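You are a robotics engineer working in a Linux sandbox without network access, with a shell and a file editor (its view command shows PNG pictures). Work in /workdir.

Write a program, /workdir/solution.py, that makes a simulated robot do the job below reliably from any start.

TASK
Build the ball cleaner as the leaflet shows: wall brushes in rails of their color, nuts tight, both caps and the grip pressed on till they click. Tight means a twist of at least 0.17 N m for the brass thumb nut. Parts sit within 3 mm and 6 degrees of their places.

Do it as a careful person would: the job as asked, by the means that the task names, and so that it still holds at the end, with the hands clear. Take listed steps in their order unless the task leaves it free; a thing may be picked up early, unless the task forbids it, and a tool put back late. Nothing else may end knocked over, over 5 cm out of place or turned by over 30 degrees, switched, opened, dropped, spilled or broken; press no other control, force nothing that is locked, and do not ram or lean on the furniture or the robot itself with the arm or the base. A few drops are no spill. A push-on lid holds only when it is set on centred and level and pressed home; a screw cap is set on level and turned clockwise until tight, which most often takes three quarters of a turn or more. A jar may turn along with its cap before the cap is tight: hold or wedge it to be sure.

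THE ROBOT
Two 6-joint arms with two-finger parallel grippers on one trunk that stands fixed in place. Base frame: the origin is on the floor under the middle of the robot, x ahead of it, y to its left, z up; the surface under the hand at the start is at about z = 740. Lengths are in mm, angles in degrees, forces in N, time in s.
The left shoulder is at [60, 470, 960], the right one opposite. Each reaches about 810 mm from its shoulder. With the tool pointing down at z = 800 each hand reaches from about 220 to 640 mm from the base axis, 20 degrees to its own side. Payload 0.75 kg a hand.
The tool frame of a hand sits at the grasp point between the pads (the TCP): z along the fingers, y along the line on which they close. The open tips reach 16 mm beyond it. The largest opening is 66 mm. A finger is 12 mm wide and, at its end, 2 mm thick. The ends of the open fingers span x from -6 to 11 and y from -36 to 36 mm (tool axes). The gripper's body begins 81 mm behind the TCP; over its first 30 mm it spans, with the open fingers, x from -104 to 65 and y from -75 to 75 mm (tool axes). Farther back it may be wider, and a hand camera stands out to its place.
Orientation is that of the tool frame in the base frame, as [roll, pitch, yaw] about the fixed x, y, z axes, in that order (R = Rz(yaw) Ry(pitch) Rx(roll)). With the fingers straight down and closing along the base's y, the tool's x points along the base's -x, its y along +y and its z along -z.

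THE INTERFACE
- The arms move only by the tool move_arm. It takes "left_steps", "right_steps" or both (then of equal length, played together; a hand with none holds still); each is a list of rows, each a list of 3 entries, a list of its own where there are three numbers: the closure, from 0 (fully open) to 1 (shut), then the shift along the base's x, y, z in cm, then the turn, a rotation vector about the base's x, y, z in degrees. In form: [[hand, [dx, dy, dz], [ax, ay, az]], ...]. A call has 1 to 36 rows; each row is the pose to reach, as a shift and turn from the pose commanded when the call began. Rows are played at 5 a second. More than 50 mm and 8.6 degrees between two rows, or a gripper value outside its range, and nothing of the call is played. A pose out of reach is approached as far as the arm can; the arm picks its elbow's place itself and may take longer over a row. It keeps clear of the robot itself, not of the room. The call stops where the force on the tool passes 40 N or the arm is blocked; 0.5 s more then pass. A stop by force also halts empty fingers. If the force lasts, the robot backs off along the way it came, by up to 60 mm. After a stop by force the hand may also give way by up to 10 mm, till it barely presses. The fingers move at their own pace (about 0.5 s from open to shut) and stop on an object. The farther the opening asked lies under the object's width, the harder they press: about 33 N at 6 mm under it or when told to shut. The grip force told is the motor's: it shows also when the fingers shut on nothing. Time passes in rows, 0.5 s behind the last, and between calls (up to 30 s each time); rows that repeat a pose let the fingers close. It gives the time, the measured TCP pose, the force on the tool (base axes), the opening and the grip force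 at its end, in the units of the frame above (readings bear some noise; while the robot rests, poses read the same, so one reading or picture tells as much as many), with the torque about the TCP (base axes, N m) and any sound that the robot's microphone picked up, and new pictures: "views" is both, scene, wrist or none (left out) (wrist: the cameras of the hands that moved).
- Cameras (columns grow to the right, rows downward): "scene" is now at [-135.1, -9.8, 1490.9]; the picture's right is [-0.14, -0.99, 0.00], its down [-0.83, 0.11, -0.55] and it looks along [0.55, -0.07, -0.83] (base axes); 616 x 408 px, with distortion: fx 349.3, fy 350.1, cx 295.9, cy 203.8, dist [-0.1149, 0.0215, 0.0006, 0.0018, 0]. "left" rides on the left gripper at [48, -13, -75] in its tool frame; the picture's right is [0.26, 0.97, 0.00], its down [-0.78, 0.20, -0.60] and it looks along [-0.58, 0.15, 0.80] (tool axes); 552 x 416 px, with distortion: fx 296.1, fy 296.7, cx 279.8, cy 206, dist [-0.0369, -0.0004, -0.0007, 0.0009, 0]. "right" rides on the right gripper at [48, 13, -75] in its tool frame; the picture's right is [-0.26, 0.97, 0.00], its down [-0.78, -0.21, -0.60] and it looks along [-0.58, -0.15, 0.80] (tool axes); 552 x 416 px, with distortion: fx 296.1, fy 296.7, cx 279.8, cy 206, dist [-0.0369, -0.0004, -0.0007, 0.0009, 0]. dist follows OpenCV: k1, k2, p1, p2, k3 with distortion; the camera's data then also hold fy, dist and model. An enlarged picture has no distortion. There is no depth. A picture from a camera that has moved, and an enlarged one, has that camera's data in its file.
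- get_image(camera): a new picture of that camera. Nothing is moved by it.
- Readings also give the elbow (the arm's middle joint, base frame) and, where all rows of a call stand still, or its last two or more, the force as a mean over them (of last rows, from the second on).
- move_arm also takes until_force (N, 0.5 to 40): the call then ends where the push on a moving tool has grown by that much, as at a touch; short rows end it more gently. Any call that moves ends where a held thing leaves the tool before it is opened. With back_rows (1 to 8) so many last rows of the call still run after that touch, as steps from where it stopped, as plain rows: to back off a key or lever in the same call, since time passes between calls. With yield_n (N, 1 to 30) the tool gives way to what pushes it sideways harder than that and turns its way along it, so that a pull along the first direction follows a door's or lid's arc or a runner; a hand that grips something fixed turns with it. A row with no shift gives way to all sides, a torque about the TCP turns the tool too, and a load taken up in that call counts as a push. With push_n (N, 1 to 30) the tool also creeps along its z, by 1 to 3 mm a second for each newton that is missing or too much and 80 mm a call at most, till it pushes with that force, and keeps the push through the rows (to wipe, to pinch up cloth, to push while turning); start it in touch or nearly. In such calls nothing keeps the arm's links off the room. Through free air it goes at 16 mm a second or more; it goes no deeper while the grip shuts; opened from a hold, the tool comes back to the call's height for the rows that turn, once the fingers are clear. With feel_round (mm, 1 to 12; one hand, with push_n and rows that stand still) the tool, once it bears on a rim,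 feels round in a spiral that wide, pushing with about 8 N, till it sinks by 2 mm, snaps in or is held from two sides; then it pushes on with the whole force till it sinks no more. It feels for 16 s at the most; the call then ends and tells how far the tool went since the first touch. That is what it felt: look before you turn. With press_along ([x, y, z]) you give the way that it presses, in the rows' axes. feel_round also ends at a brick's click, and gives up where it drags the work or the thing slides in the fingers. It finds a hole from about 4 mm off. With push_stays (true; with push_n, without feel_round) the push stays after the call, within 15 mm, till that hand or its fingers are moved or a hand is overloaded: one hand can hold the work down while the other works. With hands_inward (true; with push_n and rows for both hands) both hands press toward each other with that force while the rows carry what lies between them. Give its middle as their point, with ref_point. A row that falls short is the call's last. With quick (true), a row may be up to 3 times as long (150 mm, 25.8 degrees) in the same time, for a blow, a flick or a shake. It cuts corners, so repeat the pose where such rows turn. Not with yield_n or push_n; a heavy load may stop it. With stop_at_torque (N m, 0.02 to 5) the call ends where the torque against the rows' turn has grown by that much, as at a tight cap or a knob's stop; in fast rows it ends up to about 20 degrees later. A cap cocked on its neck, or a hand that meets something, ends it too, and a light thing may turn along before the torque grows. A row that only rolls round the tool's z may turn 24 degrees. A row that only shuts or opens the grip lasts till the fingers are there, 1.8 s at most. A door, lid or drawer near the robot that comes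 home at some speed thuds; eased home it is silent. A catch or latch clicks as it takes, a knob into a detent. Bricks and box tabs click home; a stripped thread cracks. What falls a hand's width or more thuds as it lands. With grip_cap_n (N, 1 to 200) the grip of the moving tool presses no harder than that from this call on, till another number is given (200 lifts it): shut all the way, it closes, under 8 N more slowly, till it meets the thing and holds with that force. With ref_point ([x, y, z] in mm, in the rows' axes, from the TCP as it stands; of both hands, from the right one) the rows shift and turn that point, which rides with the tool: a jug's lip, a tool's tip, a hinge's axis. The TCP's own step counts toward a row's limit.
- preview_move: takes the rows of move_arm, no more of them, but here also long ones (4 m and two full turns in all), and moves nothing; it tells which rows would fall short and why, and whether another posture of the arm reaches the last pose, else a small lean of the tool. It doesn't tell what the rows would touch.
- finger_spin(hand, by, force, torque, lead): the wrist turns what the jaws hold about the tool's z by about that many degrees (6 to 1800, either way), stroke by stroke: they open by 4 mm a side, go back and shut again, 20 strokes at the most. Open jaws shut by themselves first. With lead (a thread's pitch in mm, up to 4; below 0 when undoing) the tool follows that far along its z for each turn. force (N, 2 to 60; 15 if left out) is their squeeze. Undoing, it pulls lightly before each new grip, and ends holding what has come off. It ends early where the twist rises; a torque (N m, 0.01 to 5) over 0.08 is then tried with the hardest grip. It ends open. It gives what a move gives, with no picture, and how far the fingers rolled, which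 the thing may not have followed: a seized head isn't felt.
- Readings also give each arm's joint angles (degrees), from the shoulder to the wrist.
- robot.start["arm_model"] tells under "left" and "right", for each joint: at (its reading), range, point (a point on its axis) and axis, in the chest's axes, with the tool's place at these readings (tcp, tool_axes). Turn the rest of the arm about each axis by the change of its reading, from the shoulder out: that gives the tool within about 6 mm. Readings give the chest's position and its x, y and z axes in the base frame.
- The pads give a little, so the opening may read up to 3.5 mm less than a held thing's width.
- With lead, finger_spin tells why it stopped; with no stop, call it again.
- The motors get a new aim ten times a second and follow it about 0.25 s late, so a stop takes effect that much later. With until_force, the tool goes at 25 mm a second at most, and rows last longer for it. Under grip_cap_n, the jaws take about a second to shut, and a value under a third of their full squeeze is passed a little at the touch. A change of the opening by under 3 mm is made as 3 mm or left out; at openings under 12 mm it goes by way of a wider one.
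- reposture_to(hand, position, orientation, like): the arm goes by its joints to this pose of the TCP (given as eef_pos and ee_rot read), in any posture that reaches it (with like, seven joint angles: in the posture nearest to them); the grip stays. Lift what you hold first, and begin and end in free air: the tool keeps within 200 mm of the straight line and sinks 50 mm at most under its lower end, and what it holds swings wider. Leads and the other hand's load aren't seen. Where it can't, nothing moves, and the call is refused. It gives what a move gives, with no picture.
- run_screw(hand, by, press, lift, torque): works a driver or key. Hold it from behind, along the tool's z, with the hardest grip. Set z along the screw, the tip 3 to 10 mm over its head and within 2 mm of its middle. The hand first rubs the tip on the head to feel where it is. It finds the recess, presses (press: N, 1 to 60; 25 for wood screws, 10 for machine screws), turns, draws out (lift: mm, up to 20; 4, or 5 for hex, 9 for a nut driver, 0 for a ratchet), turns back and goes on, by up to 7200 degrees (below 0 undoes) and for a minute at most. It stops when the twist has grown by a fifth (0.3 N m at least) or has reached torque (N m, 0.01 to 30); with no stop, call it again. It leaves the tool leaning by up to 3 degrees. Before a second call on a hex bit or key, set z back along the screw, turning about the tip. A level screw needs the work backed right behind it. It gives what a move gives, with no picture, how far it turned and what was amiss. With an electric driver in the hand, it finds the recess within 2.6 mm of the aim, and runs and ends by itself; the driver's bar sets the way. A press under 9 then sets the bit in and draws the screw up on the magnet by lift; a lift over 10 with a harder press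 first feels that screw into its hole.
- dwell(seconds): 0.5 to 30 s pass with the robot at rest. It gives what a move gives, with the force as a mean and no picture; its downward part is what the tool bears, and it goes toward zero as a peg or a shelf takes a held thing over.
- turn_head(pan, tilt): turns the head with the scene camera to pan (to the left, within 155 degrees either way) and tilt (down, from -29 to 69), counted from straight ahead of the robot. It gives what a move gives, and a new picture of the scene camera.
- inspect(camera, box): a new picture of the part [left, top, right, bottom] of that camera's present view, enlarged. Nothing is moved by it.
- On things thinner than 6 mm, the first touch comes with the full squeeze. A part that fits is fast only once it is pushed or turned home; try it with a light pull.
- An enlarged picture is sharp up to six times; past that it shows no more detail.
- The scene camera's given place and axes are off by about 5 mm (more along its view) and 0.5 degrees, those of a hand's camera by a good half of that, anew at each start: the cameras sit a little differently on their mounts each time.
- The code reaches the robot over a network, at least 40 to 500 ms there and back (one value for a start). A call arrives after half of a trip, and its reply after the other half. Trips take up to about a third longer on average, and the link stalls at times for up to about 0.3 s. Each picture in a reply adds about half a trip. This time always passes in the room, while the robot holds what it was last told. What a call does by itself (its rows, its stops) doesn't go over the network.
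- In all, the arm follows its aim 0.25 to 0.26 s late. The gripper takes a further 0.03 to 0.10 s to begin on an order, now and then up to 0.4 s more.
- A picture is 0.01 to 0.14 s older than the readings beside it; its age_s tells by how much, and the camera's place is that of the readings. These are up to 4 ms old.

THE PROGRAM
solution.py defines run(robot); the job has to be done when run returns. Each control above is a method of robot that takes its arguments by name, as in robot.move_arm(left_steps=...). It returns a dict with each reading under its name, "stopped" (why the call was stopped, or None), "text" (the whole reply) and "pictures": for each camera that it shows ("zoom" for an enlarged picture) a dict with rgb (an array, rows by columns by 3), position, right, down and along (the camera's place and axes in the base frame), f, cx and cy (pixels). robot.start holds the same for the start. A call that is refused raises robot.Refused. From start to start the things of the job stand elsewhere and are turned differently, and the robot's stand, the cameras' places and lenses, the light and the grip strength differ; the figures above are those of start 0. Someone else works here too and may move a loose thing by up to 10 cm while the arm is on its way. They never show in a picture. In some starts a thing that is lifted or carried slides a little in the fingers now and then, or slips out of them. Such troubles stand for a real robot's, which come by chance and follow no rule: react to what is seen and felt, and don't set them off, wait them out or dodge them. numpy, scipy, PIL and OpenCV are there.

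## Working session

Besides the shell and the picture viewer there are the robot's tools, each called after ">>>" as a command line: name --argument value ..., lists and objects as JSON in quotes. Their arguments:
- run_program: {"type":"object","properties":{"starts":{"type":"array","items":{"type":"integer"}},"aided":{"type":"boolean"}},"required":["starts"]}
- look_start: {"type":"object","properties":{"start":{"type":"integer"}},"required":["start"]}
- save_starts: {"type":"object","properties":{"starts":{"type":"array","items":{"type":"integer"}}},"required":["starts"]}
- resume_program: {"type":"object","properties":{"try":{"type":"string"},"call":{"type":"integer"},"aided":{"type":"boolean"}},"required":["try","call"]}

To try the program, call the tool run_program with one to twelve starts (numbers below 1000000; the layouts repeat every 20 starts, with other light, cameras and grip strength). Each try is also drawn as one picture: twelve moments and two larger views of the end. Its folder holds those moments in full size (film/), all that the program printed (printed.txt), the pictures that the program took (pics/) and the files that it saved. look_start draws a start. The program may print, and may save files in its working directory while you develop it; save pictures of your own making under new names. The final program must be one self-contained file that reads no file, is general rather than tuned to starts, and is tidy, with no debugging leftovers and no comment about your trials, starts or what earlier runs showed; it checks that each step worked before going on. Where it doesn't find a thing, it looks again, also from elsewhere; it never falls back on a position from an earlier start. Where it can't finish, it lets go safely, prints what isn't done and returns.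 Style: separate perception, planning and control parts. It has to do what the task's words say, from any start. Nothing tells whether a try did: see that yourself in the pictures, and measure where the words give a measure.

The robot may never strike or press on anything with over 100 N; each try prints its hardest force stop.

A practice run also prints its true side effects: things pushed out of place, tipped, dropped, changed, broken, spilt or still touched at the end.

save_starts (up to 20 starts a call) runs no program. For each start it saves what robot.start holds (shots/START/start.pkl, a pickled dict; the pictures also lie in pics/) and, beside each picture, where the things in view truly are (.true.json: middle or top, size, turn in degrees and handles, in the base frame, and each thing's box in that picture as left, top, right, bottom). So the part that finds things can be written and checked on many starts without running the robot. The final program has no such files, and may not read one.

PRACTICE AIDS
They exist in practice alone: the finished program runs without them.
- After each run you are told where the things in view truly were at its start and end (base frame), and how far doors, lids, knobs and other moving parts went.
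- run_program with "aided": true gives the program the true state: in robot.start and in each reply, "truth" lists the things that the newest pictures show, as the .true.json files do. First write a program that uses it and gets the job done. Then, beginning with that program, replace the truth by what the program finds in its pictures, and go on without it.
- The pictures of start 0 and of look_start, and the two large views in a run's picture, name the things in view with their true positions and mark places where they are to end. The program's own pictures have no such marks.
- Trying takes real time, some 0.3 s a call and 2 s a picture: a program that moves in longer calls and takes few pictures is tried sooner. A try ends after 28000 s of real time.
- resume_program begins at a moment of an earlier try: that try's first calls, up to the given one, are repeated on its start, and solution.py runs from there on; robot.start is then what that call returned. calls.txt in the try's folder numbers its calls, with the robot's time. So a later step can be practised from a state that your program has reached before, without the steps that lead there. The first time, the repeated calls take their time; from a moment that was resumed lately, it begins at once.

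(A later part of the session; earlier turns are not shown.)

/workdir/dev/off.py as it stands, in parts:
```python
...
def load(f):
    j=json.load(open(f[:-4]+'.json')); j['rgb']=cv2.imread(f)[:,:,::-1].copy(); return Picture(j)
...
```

```bash
cd /workdir; for k in 4 5 6 7; do echo "=== $k"; grep -E "MISHAP|HALT|STEERED|RELEASED|TRUTH (crank|grip|shaft|bush|rotor)|>>|REALIGN|GIVEN|EXC" runs/017_start$k/say.txt | cut -c1-170; done | head -150
```

```text
=== 4
[60 121.2]   RELEASED floor brush [ 0.1 -0.4 -0.4  0.2  0.8  0. ]
[66 129.6]   REALIGN 0
[91 165.5]   RELEASED rotor [-0.1 -0.1 -0.9 -0.   0.2 -0.3]
[91 165.5]    TRUTH rotor [ 0.2  0.8 40. ] 0.0 {'tilt': 0, 'foot_top_z': [780.0, 868.0]}
[116 202.6]   RELEASED seal ring [-0.1  0.   0.1  1.   1.8 -0.2]
[142 239.8]   RELEASED lid [-0.4  0.   0.3  0.2 -0.2  0.4]
[187 303.7]   RELEASED bushing [-0.1  0.3 -0.3  0.9 -1.1  0. ]
[187 303.7]    TRUTH rotor [ 0.2 -0.2 40. ] 0.0 {'tilt': 0, 'foot_top_z': [780.0, 868.0]}
[187 303.7]    TRUTH bushing [ 0.   0.1 82.5] -41.0 {'tilt': 0, 'foot_top_z': [823.0, 842.0]}
[207 335.2]   RELEASED crank [-1.6 -2.2 -3.   2.4  0.5  1.1]
[207 335.2]    TRUTH rotor [ 0.  -2.2 40. ] 0.0 {'tilt': 3, 'foot_top_z': [778.0, 871.0]}
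[207 335.2]    TRUTH crank [ -0.4  -4.2 106. ] 0.0 {'tilt': 8, 'foot_top_z': [839.0, 886.0]}
[232 380.7]   RELEASED grip [ 0.2  0.   2.4  0.3  1.6 -0. ]
[232 380.7]    TRUTH rotor [ 1.  -2.2 41. ] 0.0 {'tilt': 3, 'foot_top_z': [778.0, 871.0]}
[242 395.4]    >> move_arm None || heard: snap
[248 403.2]   STEERED True clicks 1 crank [  0.4   1.4 106.8   9.4   1.4   3.2] grip [  -0.6  -64.3   13.3    0.7   -0.3 -120. ]
[248 403.2]    TRUTH rotor [ 0.  -1.6 41. ] 3.0 {'tilt': 3, 'foot_top_z': [778.0, 871.0]}
[248 403.2]    TRUTH crank [  1.   -5.4 107. ] 3.0 {'tilt': 10, 'foot_top_z': [839.0, 889.0]}
[259 417.5]   STEERED False clicks 1 crank [  1.7   3.5 106.1  11.2  -3.3  -0.4] grip [  -1.1  -65.6   18.6   -2.4   -0.6 -120. ]
[259 417.5]    TRUTH rotor [ 0.  -2.2 41. ] 0.0 {'tilt': 3, 'foot_top_z': [778.0, 871.0]}
[259 417.5]    TRUTH crank [  0.6  -5.2 107. ] 0.0 {'tilt': 9, 'foot_top_z': [839.0, 889.0]}
[279 447.4]   RELEASED shaft cap [ 0.4  0.4 -0.2 -2.5 -1.4  0. ]
[279 447.4]    TRUTH rotor [ 0.  -2.2 41. ] 0.0 {'tilt': 3, 'foot_top_z': [778.0, 871.0]}
[279 447.4]    TRUTH shaft cap [  0.7  -4.9 122.2] 39.0 {'tilt': 7, 'foot_top_z': [861.0, 880.0]}
[287 458.4]    >> move_arm None || heard: snap
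[305 487.4]   STEERED False clicks 2 crank [  0.9   0.9 104.6  13.4  -4.4  -1. ] grip [  -3.8  -61.5   20.9   -4.4   -4.4 -119.5]
[305 487.4]    TRUTH rotor [ 0.1 -1.7 40. ] -3.0 {'tilt': 3, 'foot_top_z': [778.0, 871.0]}
[305 487.4]    TRUTH crank [ -0.8  -4.1 107. ] -3.0 {'tilt': 5, 'foot_top_z': [842.0, 886.0]}
[307 492.3]    TRUTH rotor [ 0.1 -1.7 40. ] -3.0 {'tilt': 3, 'foot_top_z': [778.0, 871.0]}
[307 492.3]    TRUTH bushing [-0.1 -1.9 83.5] -34.0 {'tilt': 3, 'foot_top_z': [823.0, 844.0]}
[307 492.3]    TRUTH crank [ -0.8  -4.1 107. ] -3.0 {'tilt': 5, 'foot_top_z': [842.0, 886.0]}
[307 492.3]    TRUTH shaft cap [ -0.3  -3.9 121.2] 35.0 {'tilt': 3, 'foot_top_z': [860.0, 877.0]}
=== 5
[65 115.9]   RELEASED floor brush [-0.  -0.  -0.8 -0.5  0.9 -0. ]
[70 122.2]   REALIGN 0
[87 143.6]   RELEASED rotor [-0.3  0.  -1.2  0.2  0.3 -1.7]
[87 143.6]    TRUTH rotor [-0.8  0.6 40. ] -2.0 {'tilt': 0, 'foot_top_z': [780.0, 868.0]}
[114 176.1]   RELEASED seal ring [-0.6  0.1 -0.3  1.4  1.2 -0.2]
[149 214.7]   RELEASED lid [-0.1 -0.1  0.2  0.5 -0.3  0.1]
[177 250.4]   RELEASED bushing [ 0.2 -0.2 -0.1  0.8 -1.  -0. ]
[177 250.4]    TRUTH rotor [-0.8  0.6 40. ] -2.0 {'tilt': 0, 'foot_top_z': [780.0, 868.0]}
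[177 250.4]    TRUTH bushing [-1.   0.2 82.5] -41.0 {'tilt': 0, 'foot_top_z': [823.0, 842.0]}
[199 278.8]   RELEASED crank [-0.8 -1.  -0.4  3.7  0.2  0.4]
[199 278.8]    TRUTH rotor [-0.8 -0.4 40. ] -2.0 {'tilt': 1, 'foot_top_z': [779.0, 869.0]}
[199 278.8]    TRUTH crank [ -1.2  -2.1 107. ] -2.0 {'tilt': 6, 'foot_top_z': [841.0, 886.0]}
[222 307.8]   RELEASED grip [ 1.2  0.6  0.5 -0.   2.8 -0. ]
[222 307.8]    TRUTH rotor [-0.8 -0.4 40. ] -2.0 {'tilt': 2, 'foot_top_z': [779.0, 870.0]}
[232 319.7]    >> move_arm None || heard: snap
[238 327.0]   STEERED True clicks 1 crank [ -0.4  -0.7 108.3   7.    4.4   0.5] grip [  -0.1  -64.     9.6    4.7    1.2 -120. ]
[238 327.0]    TRUTH rotor [-1.  -2.1 41. ] 0.0 {'tilt': 3, 'foot_top_z': [778.0, 871.0]}
[238 327.0]    TRUTH crank [ -0.4  -5.2 107. ] 0.0 {'tilt': 10, 'foot_top_z': [838.0, 889.0]}
[258 351.4]   RELEASED shaft cap [ 0.9  0.6  1.  -1.4 -2.2  0. ]
[258 351.4]    TRUTH rotor [-1.  -2.1 41. ] 0.0 {'tilt': 3, 'foot_top_z': [778.0, 871.0]}
[258 351.4]    TRUTH shaft cap [ -0.3  -4.8 122.2] 39.0 {'tilt': 5, 'foot_top_z': [861.0, 879.0]}
[265 359.1]    >> move_arm None || heard: snap
[280 381.1]   STEERED False clicks 2 crank [ -0.2  -1.7 108.3   7.3   4.4   1.5] grip [  -0.7  -62.4   13.2    3.7   -4.6 -120.1]
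[280 381.1]    TRUTH rotor [ 0.  -2.2 41. ] 0.0 {'tilt': 3, 'foot_top_z': [778.0, 871.0]}
[280 381.1]    TRUTH crank [ -0.4  -4.2 107. ] 0.0 {'tilt': 5, 'foot_top_z': [842.0, 886.0]}
[282 385.3]    TRUTH rotor [ 0.  -2.2 41. ] 0.0 {'tilt': 3, 'foot_top_z': [778.0, 871.0]}
[282 385.3]    TRUTH bushing [-0.1 -1.9 83.5] -33.0 {'tilt': 3, 'foot_top_z': [823.0, 844.0]}
[282 385.3]    TRUTH crank [ -0.4  -4.2 107. ] 0.0 {'tilt': 5, 'foot_top_z': [842.0, 886.0]}
[282 385.3]    TRUTH shaft cap [ -0.3  -3.9 121.2] 39.0 {'tilt': 4, 'foot_top_z': [860.0, 877.0]}
=== 6
[57 112.5]   RELEASED floor brush [ 0.5  0.1 -1.1  0.6  0.4  0. ]
[62 119.0]   REALIGN 0
[78 140.5]   RELEASED rotor [ 0.  -0.7 -1.6  0.3  0.1 -1.9]
[78 140.5]    TRUTH rotor [-0.8 -0.3 40. ] -1.0 {'tilt': 0, 'foot_top_z': [780.0, 868.0]}
[104 173.9]   RELEASED seal ring [-0.6 -0.   0.1  1.1  1.6 -0.2]
[130 206.4]   RELEASED lid [-0.3  0.2 -0.1  0.5  0.3  0.2]
[170 259.3]   RELEASED bushing [ 0.3  0.8  1.   0.  -0.4 -0. ]
[170 259.3]    TRUTH rotor [ 0.2 -0.5 40. ] -2.0 {'tilt': 0, 'foot_top_z': [780.0, 868.0]}
[170 259.3]    TRUTH bushing [ 0.   0.1 82.5] 160.0 {'tilt': 0, 'foot_top_z': [823.0, 842.0]}
[192 290.5]   RELEASED crank [-0.8 -0.4 -0.2  4.   0.6  0.4]
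[192 290.5]    TRUTH rotor [-0.8 -0.3 40. ] -1.0 {'tilt': 1, 'foot_top_z': [779.0, 869.0]}
[192 290.5]    TRUTH crank [ -0.7  -2.1 107. ] -1.0 {'tilt': 6, 'foot_top_z': [842.0, 886.0]}
[213 318.7]   RELEASED grip [ 0.4  0.7 -0.6 -0.7  2.8 -0. ]
[213 318.7]    TRUTH rotor [-0.9 -1.3 40. ] -1.0 {'tilt': 2, 'foot_top_z': [779.0, 870.0]}
[223 331.4]    >> move_arm None || heard: snap
[229 339.2]   STEERED True clicks 1 crank [ -0.2   1.  107.2   7.9   2.7   1.1] grip [   0.   -64.3   10.5    1.5    2.7 -120. ]
[229 339.2]    TRUTH rotor [ 0.  -1.8 40. ] 2.0 {'tilt': 3, 'foot_top_z': [778.0, 871.0]}
[229 339.2]    TRUTH crank [  0.5  -5.3 107. ] 2.0 {'tilt': 11, 'foot_top_z': [839.0, 890.0]}
[249 365.1]   RELEASED shaft cap [ 0.4  0.6 -0.4 -3.5 -2.6  0. ]
[249 365.1]    TRUTH rotor [ 0.  -1.8 40. ] 2.0 {'tilt': 3, 'foot_top_z': [778.0, 871.0]}
[249 365.1]    TRUTH shaft cap [ -0.3  -4.8 122.2] 42.0 {'tilt': 6, 'foot_top_z': [861.0, 879.0]}
[256 373.4]    >> move_arm None || heard: snap
[271 396.9]    >> move_arm None || heard: pop
[275 401.2]   STEERED False clicks 1 crank [ -0.9  -0.3 107.8   9.1  -0.5   0.7] grip [  -0.8  -62.9   12.8    6.2   -5.  -120.2]
[275 401.2]    TRUTH rotor [-1.  -1.9 40. ] 1.0 {'tilt': 3, 'foot_top_z': [777.0, 871.0]}
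[275 401.2]    TRUTH crank [ -3.  -5. 106.] 1.0 {'tilt': 10, 'foot_top_z': [838.0, 887.0]}
[284 412.1]    >> move_arm None || heard: snap
[288 419.8]    TRUTH rotor [-1.  -1.9 40. ] 1.0 {'tilt': 3, 'foot_top_z': [778.0, 871.0]}
[288 419.8]    TRUTH bushing [-1.1 -1.8 83.5] 167.0 {'tilt': 3, 'foot_top_z': [823.0, 843.0]}
[288 419.8]    TRUTH crank [ -1.9  -4.1 107. ] 1.0 {'tilt': 5, 'foot_top_z': [842.0, 886.0]}
[288 419.8]    TRUTH shaft cap [ -2.3  -3.7 121.2] 41.0 {'tilt': 3, 'foot_top_z': [860.0, 877.0]}
=== 7
[60 118.0]   RELEASED floor brush [ 0.7  0.3 -1.8  0.9  1.2  0. ]
[65 124.9]   REALIGN 0
[81 147.9]   RELEASED rotor [ 0.3 -0.5 -1.2  0.1  0.1 -0.3]
[81 147.9]    TRUTH rotor [ 0.2  0.  40. ] 0.0 {'tilt': 0, 'foot_top_z': [780.0, 868.0]}
[105 182.1]   RELEASED seal ring [-0.  -0.1 -0.2  0.7  0.8 -0.7]
[137 224.0]   RELEASED lid [-0.3  0.1  0.3  0.4 -0.2  0.3]
[173 274.1]   RELEASED bushing [ 0.2 -0.4  0.3  0.8 -0.3 -0. ]
[173 274.1]    TRUTH rotor [ 0.2  0.  40. ] 0.0 {'tilt': 0, 'foot_top_z': [780.0, 868.0]}
[173 274.1]    TRUTH bushing [ 0.   0.2 82.5] -40.0 {'tilt': 0, 'foot_top_z': [823.0, 842.0]}
[201 314.3]   RELEASED crank [-1.9 -1.6 -0.9  4.4 -0.6 -0.3]
[201 314.3]    TRUTH rotor [-1.  -1.9 40. ] 0.0 {'tilt': 3, 'foot_top_z': [778.0, 871.0]}
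[201 314.3]    TRUTH crank [ -1.1  -5.1 106. ] 0.0 {'tilt': 8, 'foot_top_z': [840.0, 886.0]}
[223 346.3]   RELEASED grip [ 0.8  0.4  1.1 -0.1  1.7 -0. ]
[223 346.3]    TRUTH rotor [-0.  -1.9 40. ] 0.0 {'tilt': 3, 'foot_top_z': [778.0, 871.0]}
[234 362.3]    >> move_arm None || heard: snap
[240 370.1]   STEERED True clicks 1 crank [  0.1   0.2 109.    9.1   1.2   1.6] grip [  -0.5  -64.4   11.5    1.1    1.5 -120. ]
[240 370.1]    TRUTH rotor [-0.  -1.8 41. ] 1.0 {'tilt': 3, 'foot_top_z': [778.0, 871.0]}
[240 370.1]    TRUTH crank [  0.3  -6.3 107. ] 1.0 {'tilt': 11, 'foot_top_z': [838.0, 890.0]}
[258 395.9]   RELEASED shaft cap [ 0.7  0.6  0.8 -2.9 -2.5  0. ]
[258 395.9]    TRUTH rotor [-0.1 -2.8 41. ] 1.0 {'tilt': 3, 'foot_top_z': [778.0, 871.0]}
[258 395.9]    TRUTH shaft cap [ -0.4  -4.8 122.2] 41.0 {'tilt': 6, 'foot_top_z': [861.0, 879.0]}
[268 408.4]    >> move_arm None || heard: snap
[285 435.6]   STEERED False clicks 2 crank [ -2.1  -0.7 109.2   8.5   3.9   1.8] grip [  -1.4  -62.2   14.9    1.4   -6.1 -120.3]
[285 435.6]    TRUTH rotor [-1. -2. 40.] -1.0 {'tilt': 3, 'foot_top_z': [778.0, 871.0]}
[285 435.6]    TRUTH crank [ -2.  -4. 107.] 0.0 {'tilt': 5, 'foot_top_z': [842.0, 886.0]}
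[287 440.4]    TRUTH rotor [-1. -2. 40.] -1.0 {'tilt': 3, 'foot_top_z': [778.0, 871.0]}
[287 440.4]    TRUTH bushing [-0.2 -1.8 83.5] -33.0 {'tilt': 3, 'foot_top_z': [823.0, 844.0]}
[287 440.4]    TRUTH crank [ -2.  -4. 107.] 0.0 {'tilt': 5, 'foot_top_z': [842.0, 886.0]}
[287 440.4]    TRUTH shaft cap [ -1.4  -4.7 121.2] 39.0 {'tilt': 3, 'foot_top_z': [860.0, 877.0]}
```

```bash
cd /workdir; cat runs/018_start0/printed.txt | cut -c1-220 | head -60; cat runs/019_start0/printed.txt | cut -c1-260 | head -30
```

```text
nut yaw 146.0 z 838.0 tub [287. -37.] 4
aim -118 lag 0.66 T 0.12 xy [379.4 -36. ] w 22.0 
aim -78 lag 0.80 T 0.11 xy [379.3 -36.2] w 22.0 nut yaw 66.0 z 838.0 tub [287. -37.] 4
aim -38 lag 0.69 T 0.10 xy [379.1 -36.3] w 22.2 
aim 2 lag 0.67 T 0.08 xy [378.9 -36.2] w 22.2 nut yaw -14.0 z 838.0 tub [287. -37.] 4
aim 14 lag 0.37 T 0.11 xy [378.9 -36.2] w 22.2 
aim 26 lag 0.35 T 0.09 xy [378.7 -36.2] w 22.2 nut yaw -38.0 z 838.0 tub [287. -37.] 4
aim 38 lag 0.02 T 0.08 xy [378.8 -36.3] w 22.2 
aim 50 lag 0.24 T 0.09 xy [379.  -36.9] w 22.0 nut yaw -61.0 z 838.0 tub [287. -38.] 4
aim 62 lag 0.09 T 0.14 xy [378.9 -37.1] w 22.0 
aim 74 lag 0.15 T 0.16 xy [378.8 -37.4] w 22.0 nut yaw -85.0 z 838.0 tub [287. -38.] 4
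aim 86 lag 0.13 T 0.16 xy [379.  -37.5] w 22.0 
aim 98 lag 0.18 T 0.13 xy [379.  -37.5] w 22.2 nut yaw -109.0 z 838.0 tub [287. -39.] 3
aim 110 lag 0.10 T 0.24 xy [379.2 -37.6] w 22.0 
aim 122 lag 0.41 T 0.35 xy [379.2 -37.6] w 22.2 nut yaw -132.0 z 837.0 tub [287. -39.] 3
aim 127 lag 0.78 T 0.34 xy [379.4 -38.3] w 22.2 nut yaw -135.0 z 837.0 tub [287. -39.] 3
aim 132 lag 0.94 T 0.41 xy [379.4 -38.2] w 22.4 nut yaw -139.0 z 837.0 tub [287. -39.] 3
aim 137 lag 0.59 T 0.45 xy [379.2 -38.7] w 22.6 nut yaw -142.0 z 837.0 tub [287. -40.] 3
aim 142 lag 0.81 T 0.45 xy [379.1 -38.5] w 23.0 nut yaw -142.0 z 837.0 tub [287. -40.] 3
aim 147 lag 0.76 T 0.40 xy [379.2 -38.1] w 23.2 nut yaw -143.0 z 837.0 tub [287. -40.] 2
aim 152 lag 0.26 T 0.15 xy [379.2 -36.9] w 23.0 nut yaw -143.0 z 838.0 tub [287. -40.] 2
aim 164 lag 0.32 T 0.16 xy [381.  -36.6] w 21.3 
cap 200 limit 0.15 pace 22 ght hand): the torque grew by the amount asked; the commanded pose is now the measured one aim 133 J 134.6 T -0.34 xy [377.3 -35.9] w 21.9 sq 33.5 nut yaw -143.0 z 837.0 tub [286. -41.] 2
undone aim 0 J 1.3 T -0.04 xy [370.5 -29.1] w 0.0 sq 25.8 nut yaw -142.0 z 837.0 tub [288. -41.] 2
cap 22 limit 0.15 pace 22 None aim 165 J 163.9 T 0.09 xy [373.7 -29.4] w 0.0 sq 0.0 nut yaw -142.0 z 837.0 tub [289. -41.] 2
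undone aim 0 J 0.9 T -0.06 xy [373.7 -29.6] w 0.0 sq 24.8 nut yaw -142.0 z 837.0 tub [290. -41.] 2
cap 22 limit 0.1 pace 22 None aim 165 J 164.3 T 0.03 xy [374.3 -31.9] w 0.0 sq 3.0 nut yaw -142.0 z 837.0 tub [290. -41.] 2
undone aim 0 J 0.9 T -0.06 xy [376.4 -29.4] w 0.0 sq 25.0 nut yaw -142.0 z 837.0 tub [290. -41.] 2
cap 200 limit 0.1 pace 22 None aim 165 J 164.2 T 0.10 xy [374.8 -31.2] w 0.0 sq 25.6 nut yaw -142.0 z 837.0 tub [290. -41.] 2
undone aim 0 J 1.0 T -0.07 xy [376.  -29.8] w 0.0 sq 26.2 nut yaw -142.0 z 837.0 tub [290. -41.] 2
cap 22 limit 0.12 pace 12 None aim 165 J 164.2 T 0.07 xy [375.5 -31.6] w 0.0 sq 11.4 nut yaw -142.0 z 837.0 tub [290. -41.] 2
undone aim 0 J 1.2 T -0.06 xy [373.5 -30.1] w 0.0 sq 26.0 nut yaw -142.0 z 837.0 tub [291. -41.] 2
cap 200 limit 0.12 pace 12 None aim 165 J 164.2 T 0.09 xy [374.4 -31.8] w 0.0 sq 23.8 nut yaw -142.0 z 837.0 tub [291. -41.] 2
```

```bash
cd /workdir; for k in 0 1 2 3 9; do echo "=== $k"; grep -E -A1 "RELEASED (nut|port)" runs/017_start$k/say.txt | cut -c1-150 | grep -v "^--"; done | head -60; python3 - <<'E'
import pickle
s=pickle.load(open('shots/0/start.pkl','rb')); print(s['arm_model']['right']['range'])
E
```

```text
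=== 0
[108 197.1]   RELEASED nut [ 0.   0.1  0.3 -0.3  0.7 -0. ]
[108 197.1]    TRUTH nut [88.3 -0.5 94.5] -22.0 {'tilt': 0, 'foot_top_z': [835.0, 852.0]}
[212 401.5]   RELEASED nut [ 0.3  0.1  0.2  0.4 -1.3  0. ]
[212 401.5]    TRUTH nut [86.4 -1.  90.5] -19.0 {'tilt': 2, 'foot_top_z': [835.0, 853.0]}
=== 1
[101 182.7]   RELEASED nut [-1.7 -1.1  7.2 -0.5  0.8  0. ]
[101 182.7]    TRUTH nut [88.1  0.5 94.5] 61.0 {'tilt': 0, 'foot_top_z': [835.0, 852.0]}
[208 387.0]   RELEASED nut [ 0.   0.1  1.4 -0.1 -1.9  0. ]
[208 387.0]    TRUTH nut [87.1 -1.1 90.5] 64.0 {'tilt': 1, 'foot_top_z': [833.0, 851.0]}
=== 2
[105 165.5]   RELEASED nut [-0.1 -0.5  6.7 -0.7  0.5  0. ]
[105 165.5]    TRUTH nut [87.2  0.1 94.5] 60.0 {'tilt': 0, 'foot_top_z': [835.0, 852.0]}
[215 350.9]   RELEASED nut [-0.2 -0.1  5.3 -0.9 -1.6 -0. ]
[215 350.9]    TRUTH nut [87.4 -1.  88.5] 29.0 {'tilt': 0, 'foot_top_z': [829.0, 846.0]}
=== 3
[117 179.0]   RELEASED nut [-0.   0.4  0.5 -0.2  0.9  0. ]
[117 179.0]    TRUTH nut [88.2 -0.  94.5] -38.0 {'tilt': 0, 'foot_top_z': [835.0, 852.0]}
=== 9
[159 243.3]   RELEASED nut [-0.6 -0.1  0.7  1.   2.3  0. ]
[159 243.3]    TRUTH nut [87.2  0.1 94.5] -45.0 {'tilt': 0, 'foot_top_z': [835.0, 852.0]}
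[178 266.9]   RELEASED nut [-0.1 -0.1  5.9 -0.5 -1.7  0. ]
[178 266.9]    TRUTH nut [88.2 -0.  94.5] -46.0 {'tilt': 0, 'foot_top_z': [835.0, 852.0]}
[200 293.9]   RELEASED nut [ 0.6 -0.1  6.   1.1 -0.6 -0. ]
[200 293.9]    TRUTH nut [88.2 -0.  94.5] -46.0 {'tilt': 0, 'foot_top_z': [835.0, 852.0]}
[[-175.0, 175.0], [-104.0, 70.0], [0.0, 0.0], [2.0, 178.0], [-175.0, 175.0], [-105.0, 126.0], [-175.0, 175.0]]
```

```bash
cd /workdir; grep -n -E "ROLL|fit right nut|move r" runs/017_start0/say.txt | sed -n '30,75p' | cut -c1-190
```

```text
166:[94 179.6] move r by [ 0. -0. 28.] off [-3.  -1.3 -9.2] Fz -4.5 w 22.2
167:[95 179.6]   fit right nut share 0.88 n 53 twist [-0.7 -0.1  0.4 -0.1 -0.5 -0.1] 0.1s 
169:[96 184.0] move r by [-301.4  122.8  106.8] off [2.3 1.2 4.6] Fz -1.7 w 22.2
171:[97 184.0]   fit right nut share 0.85 n 53 twist [-0.   0.1 -0.2  0.1 -0.4 -0. ] 0.0s 
174:[99 187.2] move r by [ -1.6  -1.6 -30.6] off [-0.5 -1.4  0.3] Fz 2.6 w 22.2
176:[100 187.2]   fit right nut share 0.87 n 54 twist [-0.1 -0.  -0.1 -0.  -0.  -0. ] 0.0s 
179:[102 189.7] move r by [ 0.5  1.4 -3.7] off [-0.2 -0.   1. ] Fz 1.2 w 22.2
181:[103 191.1] move r by [ 0.2  0.  -7. ] off [-0.3  0.1  1.8] Fz 4.0 w 22.2 C
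182:[104 192.6] move r by [ 0.3 -0.1 -7. ] off [-0.8  0.1 -0.5] Fz 2.2 w 22.2 C
183:[105 193.8] move r by [ 0.8 -0.1 -1.8] off [-0.7  0.3  1.8] Fz 3.8 w 22.2 C
186:[107 197.1] move r by [ 0.  -0.  24.9] off [-0.1 -1.  -0.4] Fz -4.6 w 33.2
188:[108 197.1]   fit right nut share 0.73 n 73 twist [ 0.   0.1  0.3 -0.3  0.8  0. ] 0.0s 
192:[109 200.8] move r by [ 2.   0.5 18.1] off [-1.1 -0.  -0.8] Fz -0.7 w 43.3
194:[110 200.8]   fit right nut share 0.76 n 62 twist [0.  0.7 5.8 0.2 0.2 0.1] 0.0s 
195:[111 203.2] move r by [  4.3   0.1 -26.5] off [0.1 0.9 1.1] Fz 2.6 w 43.3
197:[112 203.2]   fit right nut share 0.75 n 63 twist [ 0.5  0.5  5.1  0.6 -0.3  0.1] 0.0s 
198:[113 206.7]   ROLL to -160  J7 -159.2 aim -160.0 pos [381.3 -24.9 866.6] F [-3.6 -5.5  1. ] T [ 0.07 -0.04 -0.05] w 35.3 0.1
200:[114 206.7]   fit right nut share 0.78 n 63 twist [ 1.5  0.6  4.6 -0.5 -0.6 -0. ] 0.0s 
201:[115 208.8] move r by [ -1.5   1.8 -12.5] off [-0.4  0.4 -0.3] Fz 2.7 w 35.3
202:[116 214.1]   ROLL to 160  J7 159.4 aim 160.0 pos [377.5 -24.7 852.3] F [ 3.4  4.9 -4.5] T [-0.07 -0.01  0.1 ] w 24.1 11.6
203:[117 218.3]   ROLL to -160  J7 -159.6 aim -160.0 pos [377.3 -25.4 853.3] F [ 2.2  3.5 -2.1] T [-0.02 -0.01 -0.03] w 35.1 0.1
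205:[118 218.3]   fit right nut share 0.71 n 63 twist [-0.4 -0.1  0.5 -0.5  0.6 -0. ] 0.0s 
206:[119 220.2] move r by [ 1.1 -0.1  1.6] off [ 0.4 -0.2 -0.3] Fz -2.0 w 35.1
207:[120 225.5]   ROLL to 160  J7 159.2 aim 160.0 pos [377.5 -24.3 854.3] F [ 0.2 -0.7  2.7] T [-0.05  0.03  0.13] w 22.6 12.4
208:[121 230.1]   ROLL to -160  J7 -159.2 aim -160.0 pos [376.  -27.  849.2] F [-3.4 -4.8 -0.2] T [ 0.06 -0.07 -0.04] w 34.6 0.1
210:[122 230.1]   fit right nut share 0.78 n 63 twist [-0.4 -0.2  0.1 -1.1  0.6 -0. ] 0.0s 
211:[123 232.3] move r by [2.6 1.6 5.4] off [0.1 0.  0. ] Fz -2.5 w 34.6
212:[124 237.5]   ROLL to 160  J7 159.2 aim 160.0 pos [377.4 -24.1 854.3] F [-1.2 -2.8  0.8] T [ 0.1  -0.05  0.1 ] w 22.6 11.6
213:[125 241.9]   ROLL to -160  J7 -159.0 aim -160.0 pos [377.4 -25.1 853.7] F [-0.4 -0.2  0.3] T [ 0.03 -0.06 -0.08] w 34.6 0.0
215:[126 241.9]   fit right nut share 0.75 n 63 twist [-0.3 -0.2 -0.1 -0.1  0.1  0. ] 0.0s 
216:[127 243.9] move r by [1.3 0.  0.6] off [-1.6 -0.   0.5] Fz -0.5 w 34.6
217:[128 245.1] move r by [ 1.6  0.  -0.5] off [-0.5 -0.6  0. ] Fz -0.2 w 34.6
218:[129 250.0]   ROLL to 160  J7 159.5 aim 160.0 pos [377.7 -23.5 853.3] F [-2.  -2.9 -4.2] T [-0.06  0.01  0.11] w 22.6 12.3
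219:[130 254.4]   ROLL to -160  J7 -159.1 aim -160.0 pos [377.  -24.1 853.4] F [ 0.3  1.2 -0.4] T [-0.11 -0.01 -0.07] w 34.6 0.0
221:[131 254.4]   fit right nut share 0.77 n 64 twist [-0.1 -0.  -0.3 -0.1  0.2 -0. ] 0.0s 
222:[132 256.4] move r by [ 1.9 -1.   0.2] off [-0.7  0.7  0.1] Fz 0.9 w 34.6
223:[133 257.6] move r by [ 0.7 -0.7 -0.1] off [ 0.4 -0.3  0. ] Fz 0.0 w 34.6
224:[134 262.4]   ROLL to 160  J7 159.5 aim 160.0 pos [377.7 -24.  852.6] F [ 3.4  3.8 -0.2] T [-0.04 -0.09  0.09] w 22.6 12.4
225:[135 266.7]   ROLL to -160  J7 -158.9 aim -160.0 pos [377.1 -25.1 852.3] F [-1.3 -1.3 -0.5] T [ 0.05 -0.12 -0.08] w 34.6 0.0
227:[136 266.7]   fit right nut share 0.73 n 63 twist [-0.1  0.1 -0.7 -0.1  0.4 -0. ] 0.0s 
228:[137 268.6] move r by [1.8 0.1 0.8] off [-0.8 -0.  -0.3] Fz -0.7 w 34.6
229:[138 270.0] move r by [0.8 0.  0.3] off [0.4 1.7 4.5] Fz 0.0 w 34.6
230:[139 275.3]   ROLL to 160  J7 159.8 aim 160.0 pos [377.9 -22.  851. ] F [-1.1 -0.2  0.5] T [0.08 0.01 0.1 ] w 22.6 11.6
231:[140 279.8]   ROLL to -160  J7 -158.8 aim -160.0 pos [378.6 -26.7 846.6] F [0.5 1.  0.9] T [ 0.03 -0.01 -0.05] w 34.8 0.0
233:[141 279.8]   fit right nut share 0.82 n 63 twist [-0.   0.1 -0.8 -0.6 -0.3 -0. ] 0.0s 
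234:[142 281.7] move r by [0.1 1.9 5.2] off [ 0.3 -0.6 -1. ] Fz -1.6 w 34.8
```

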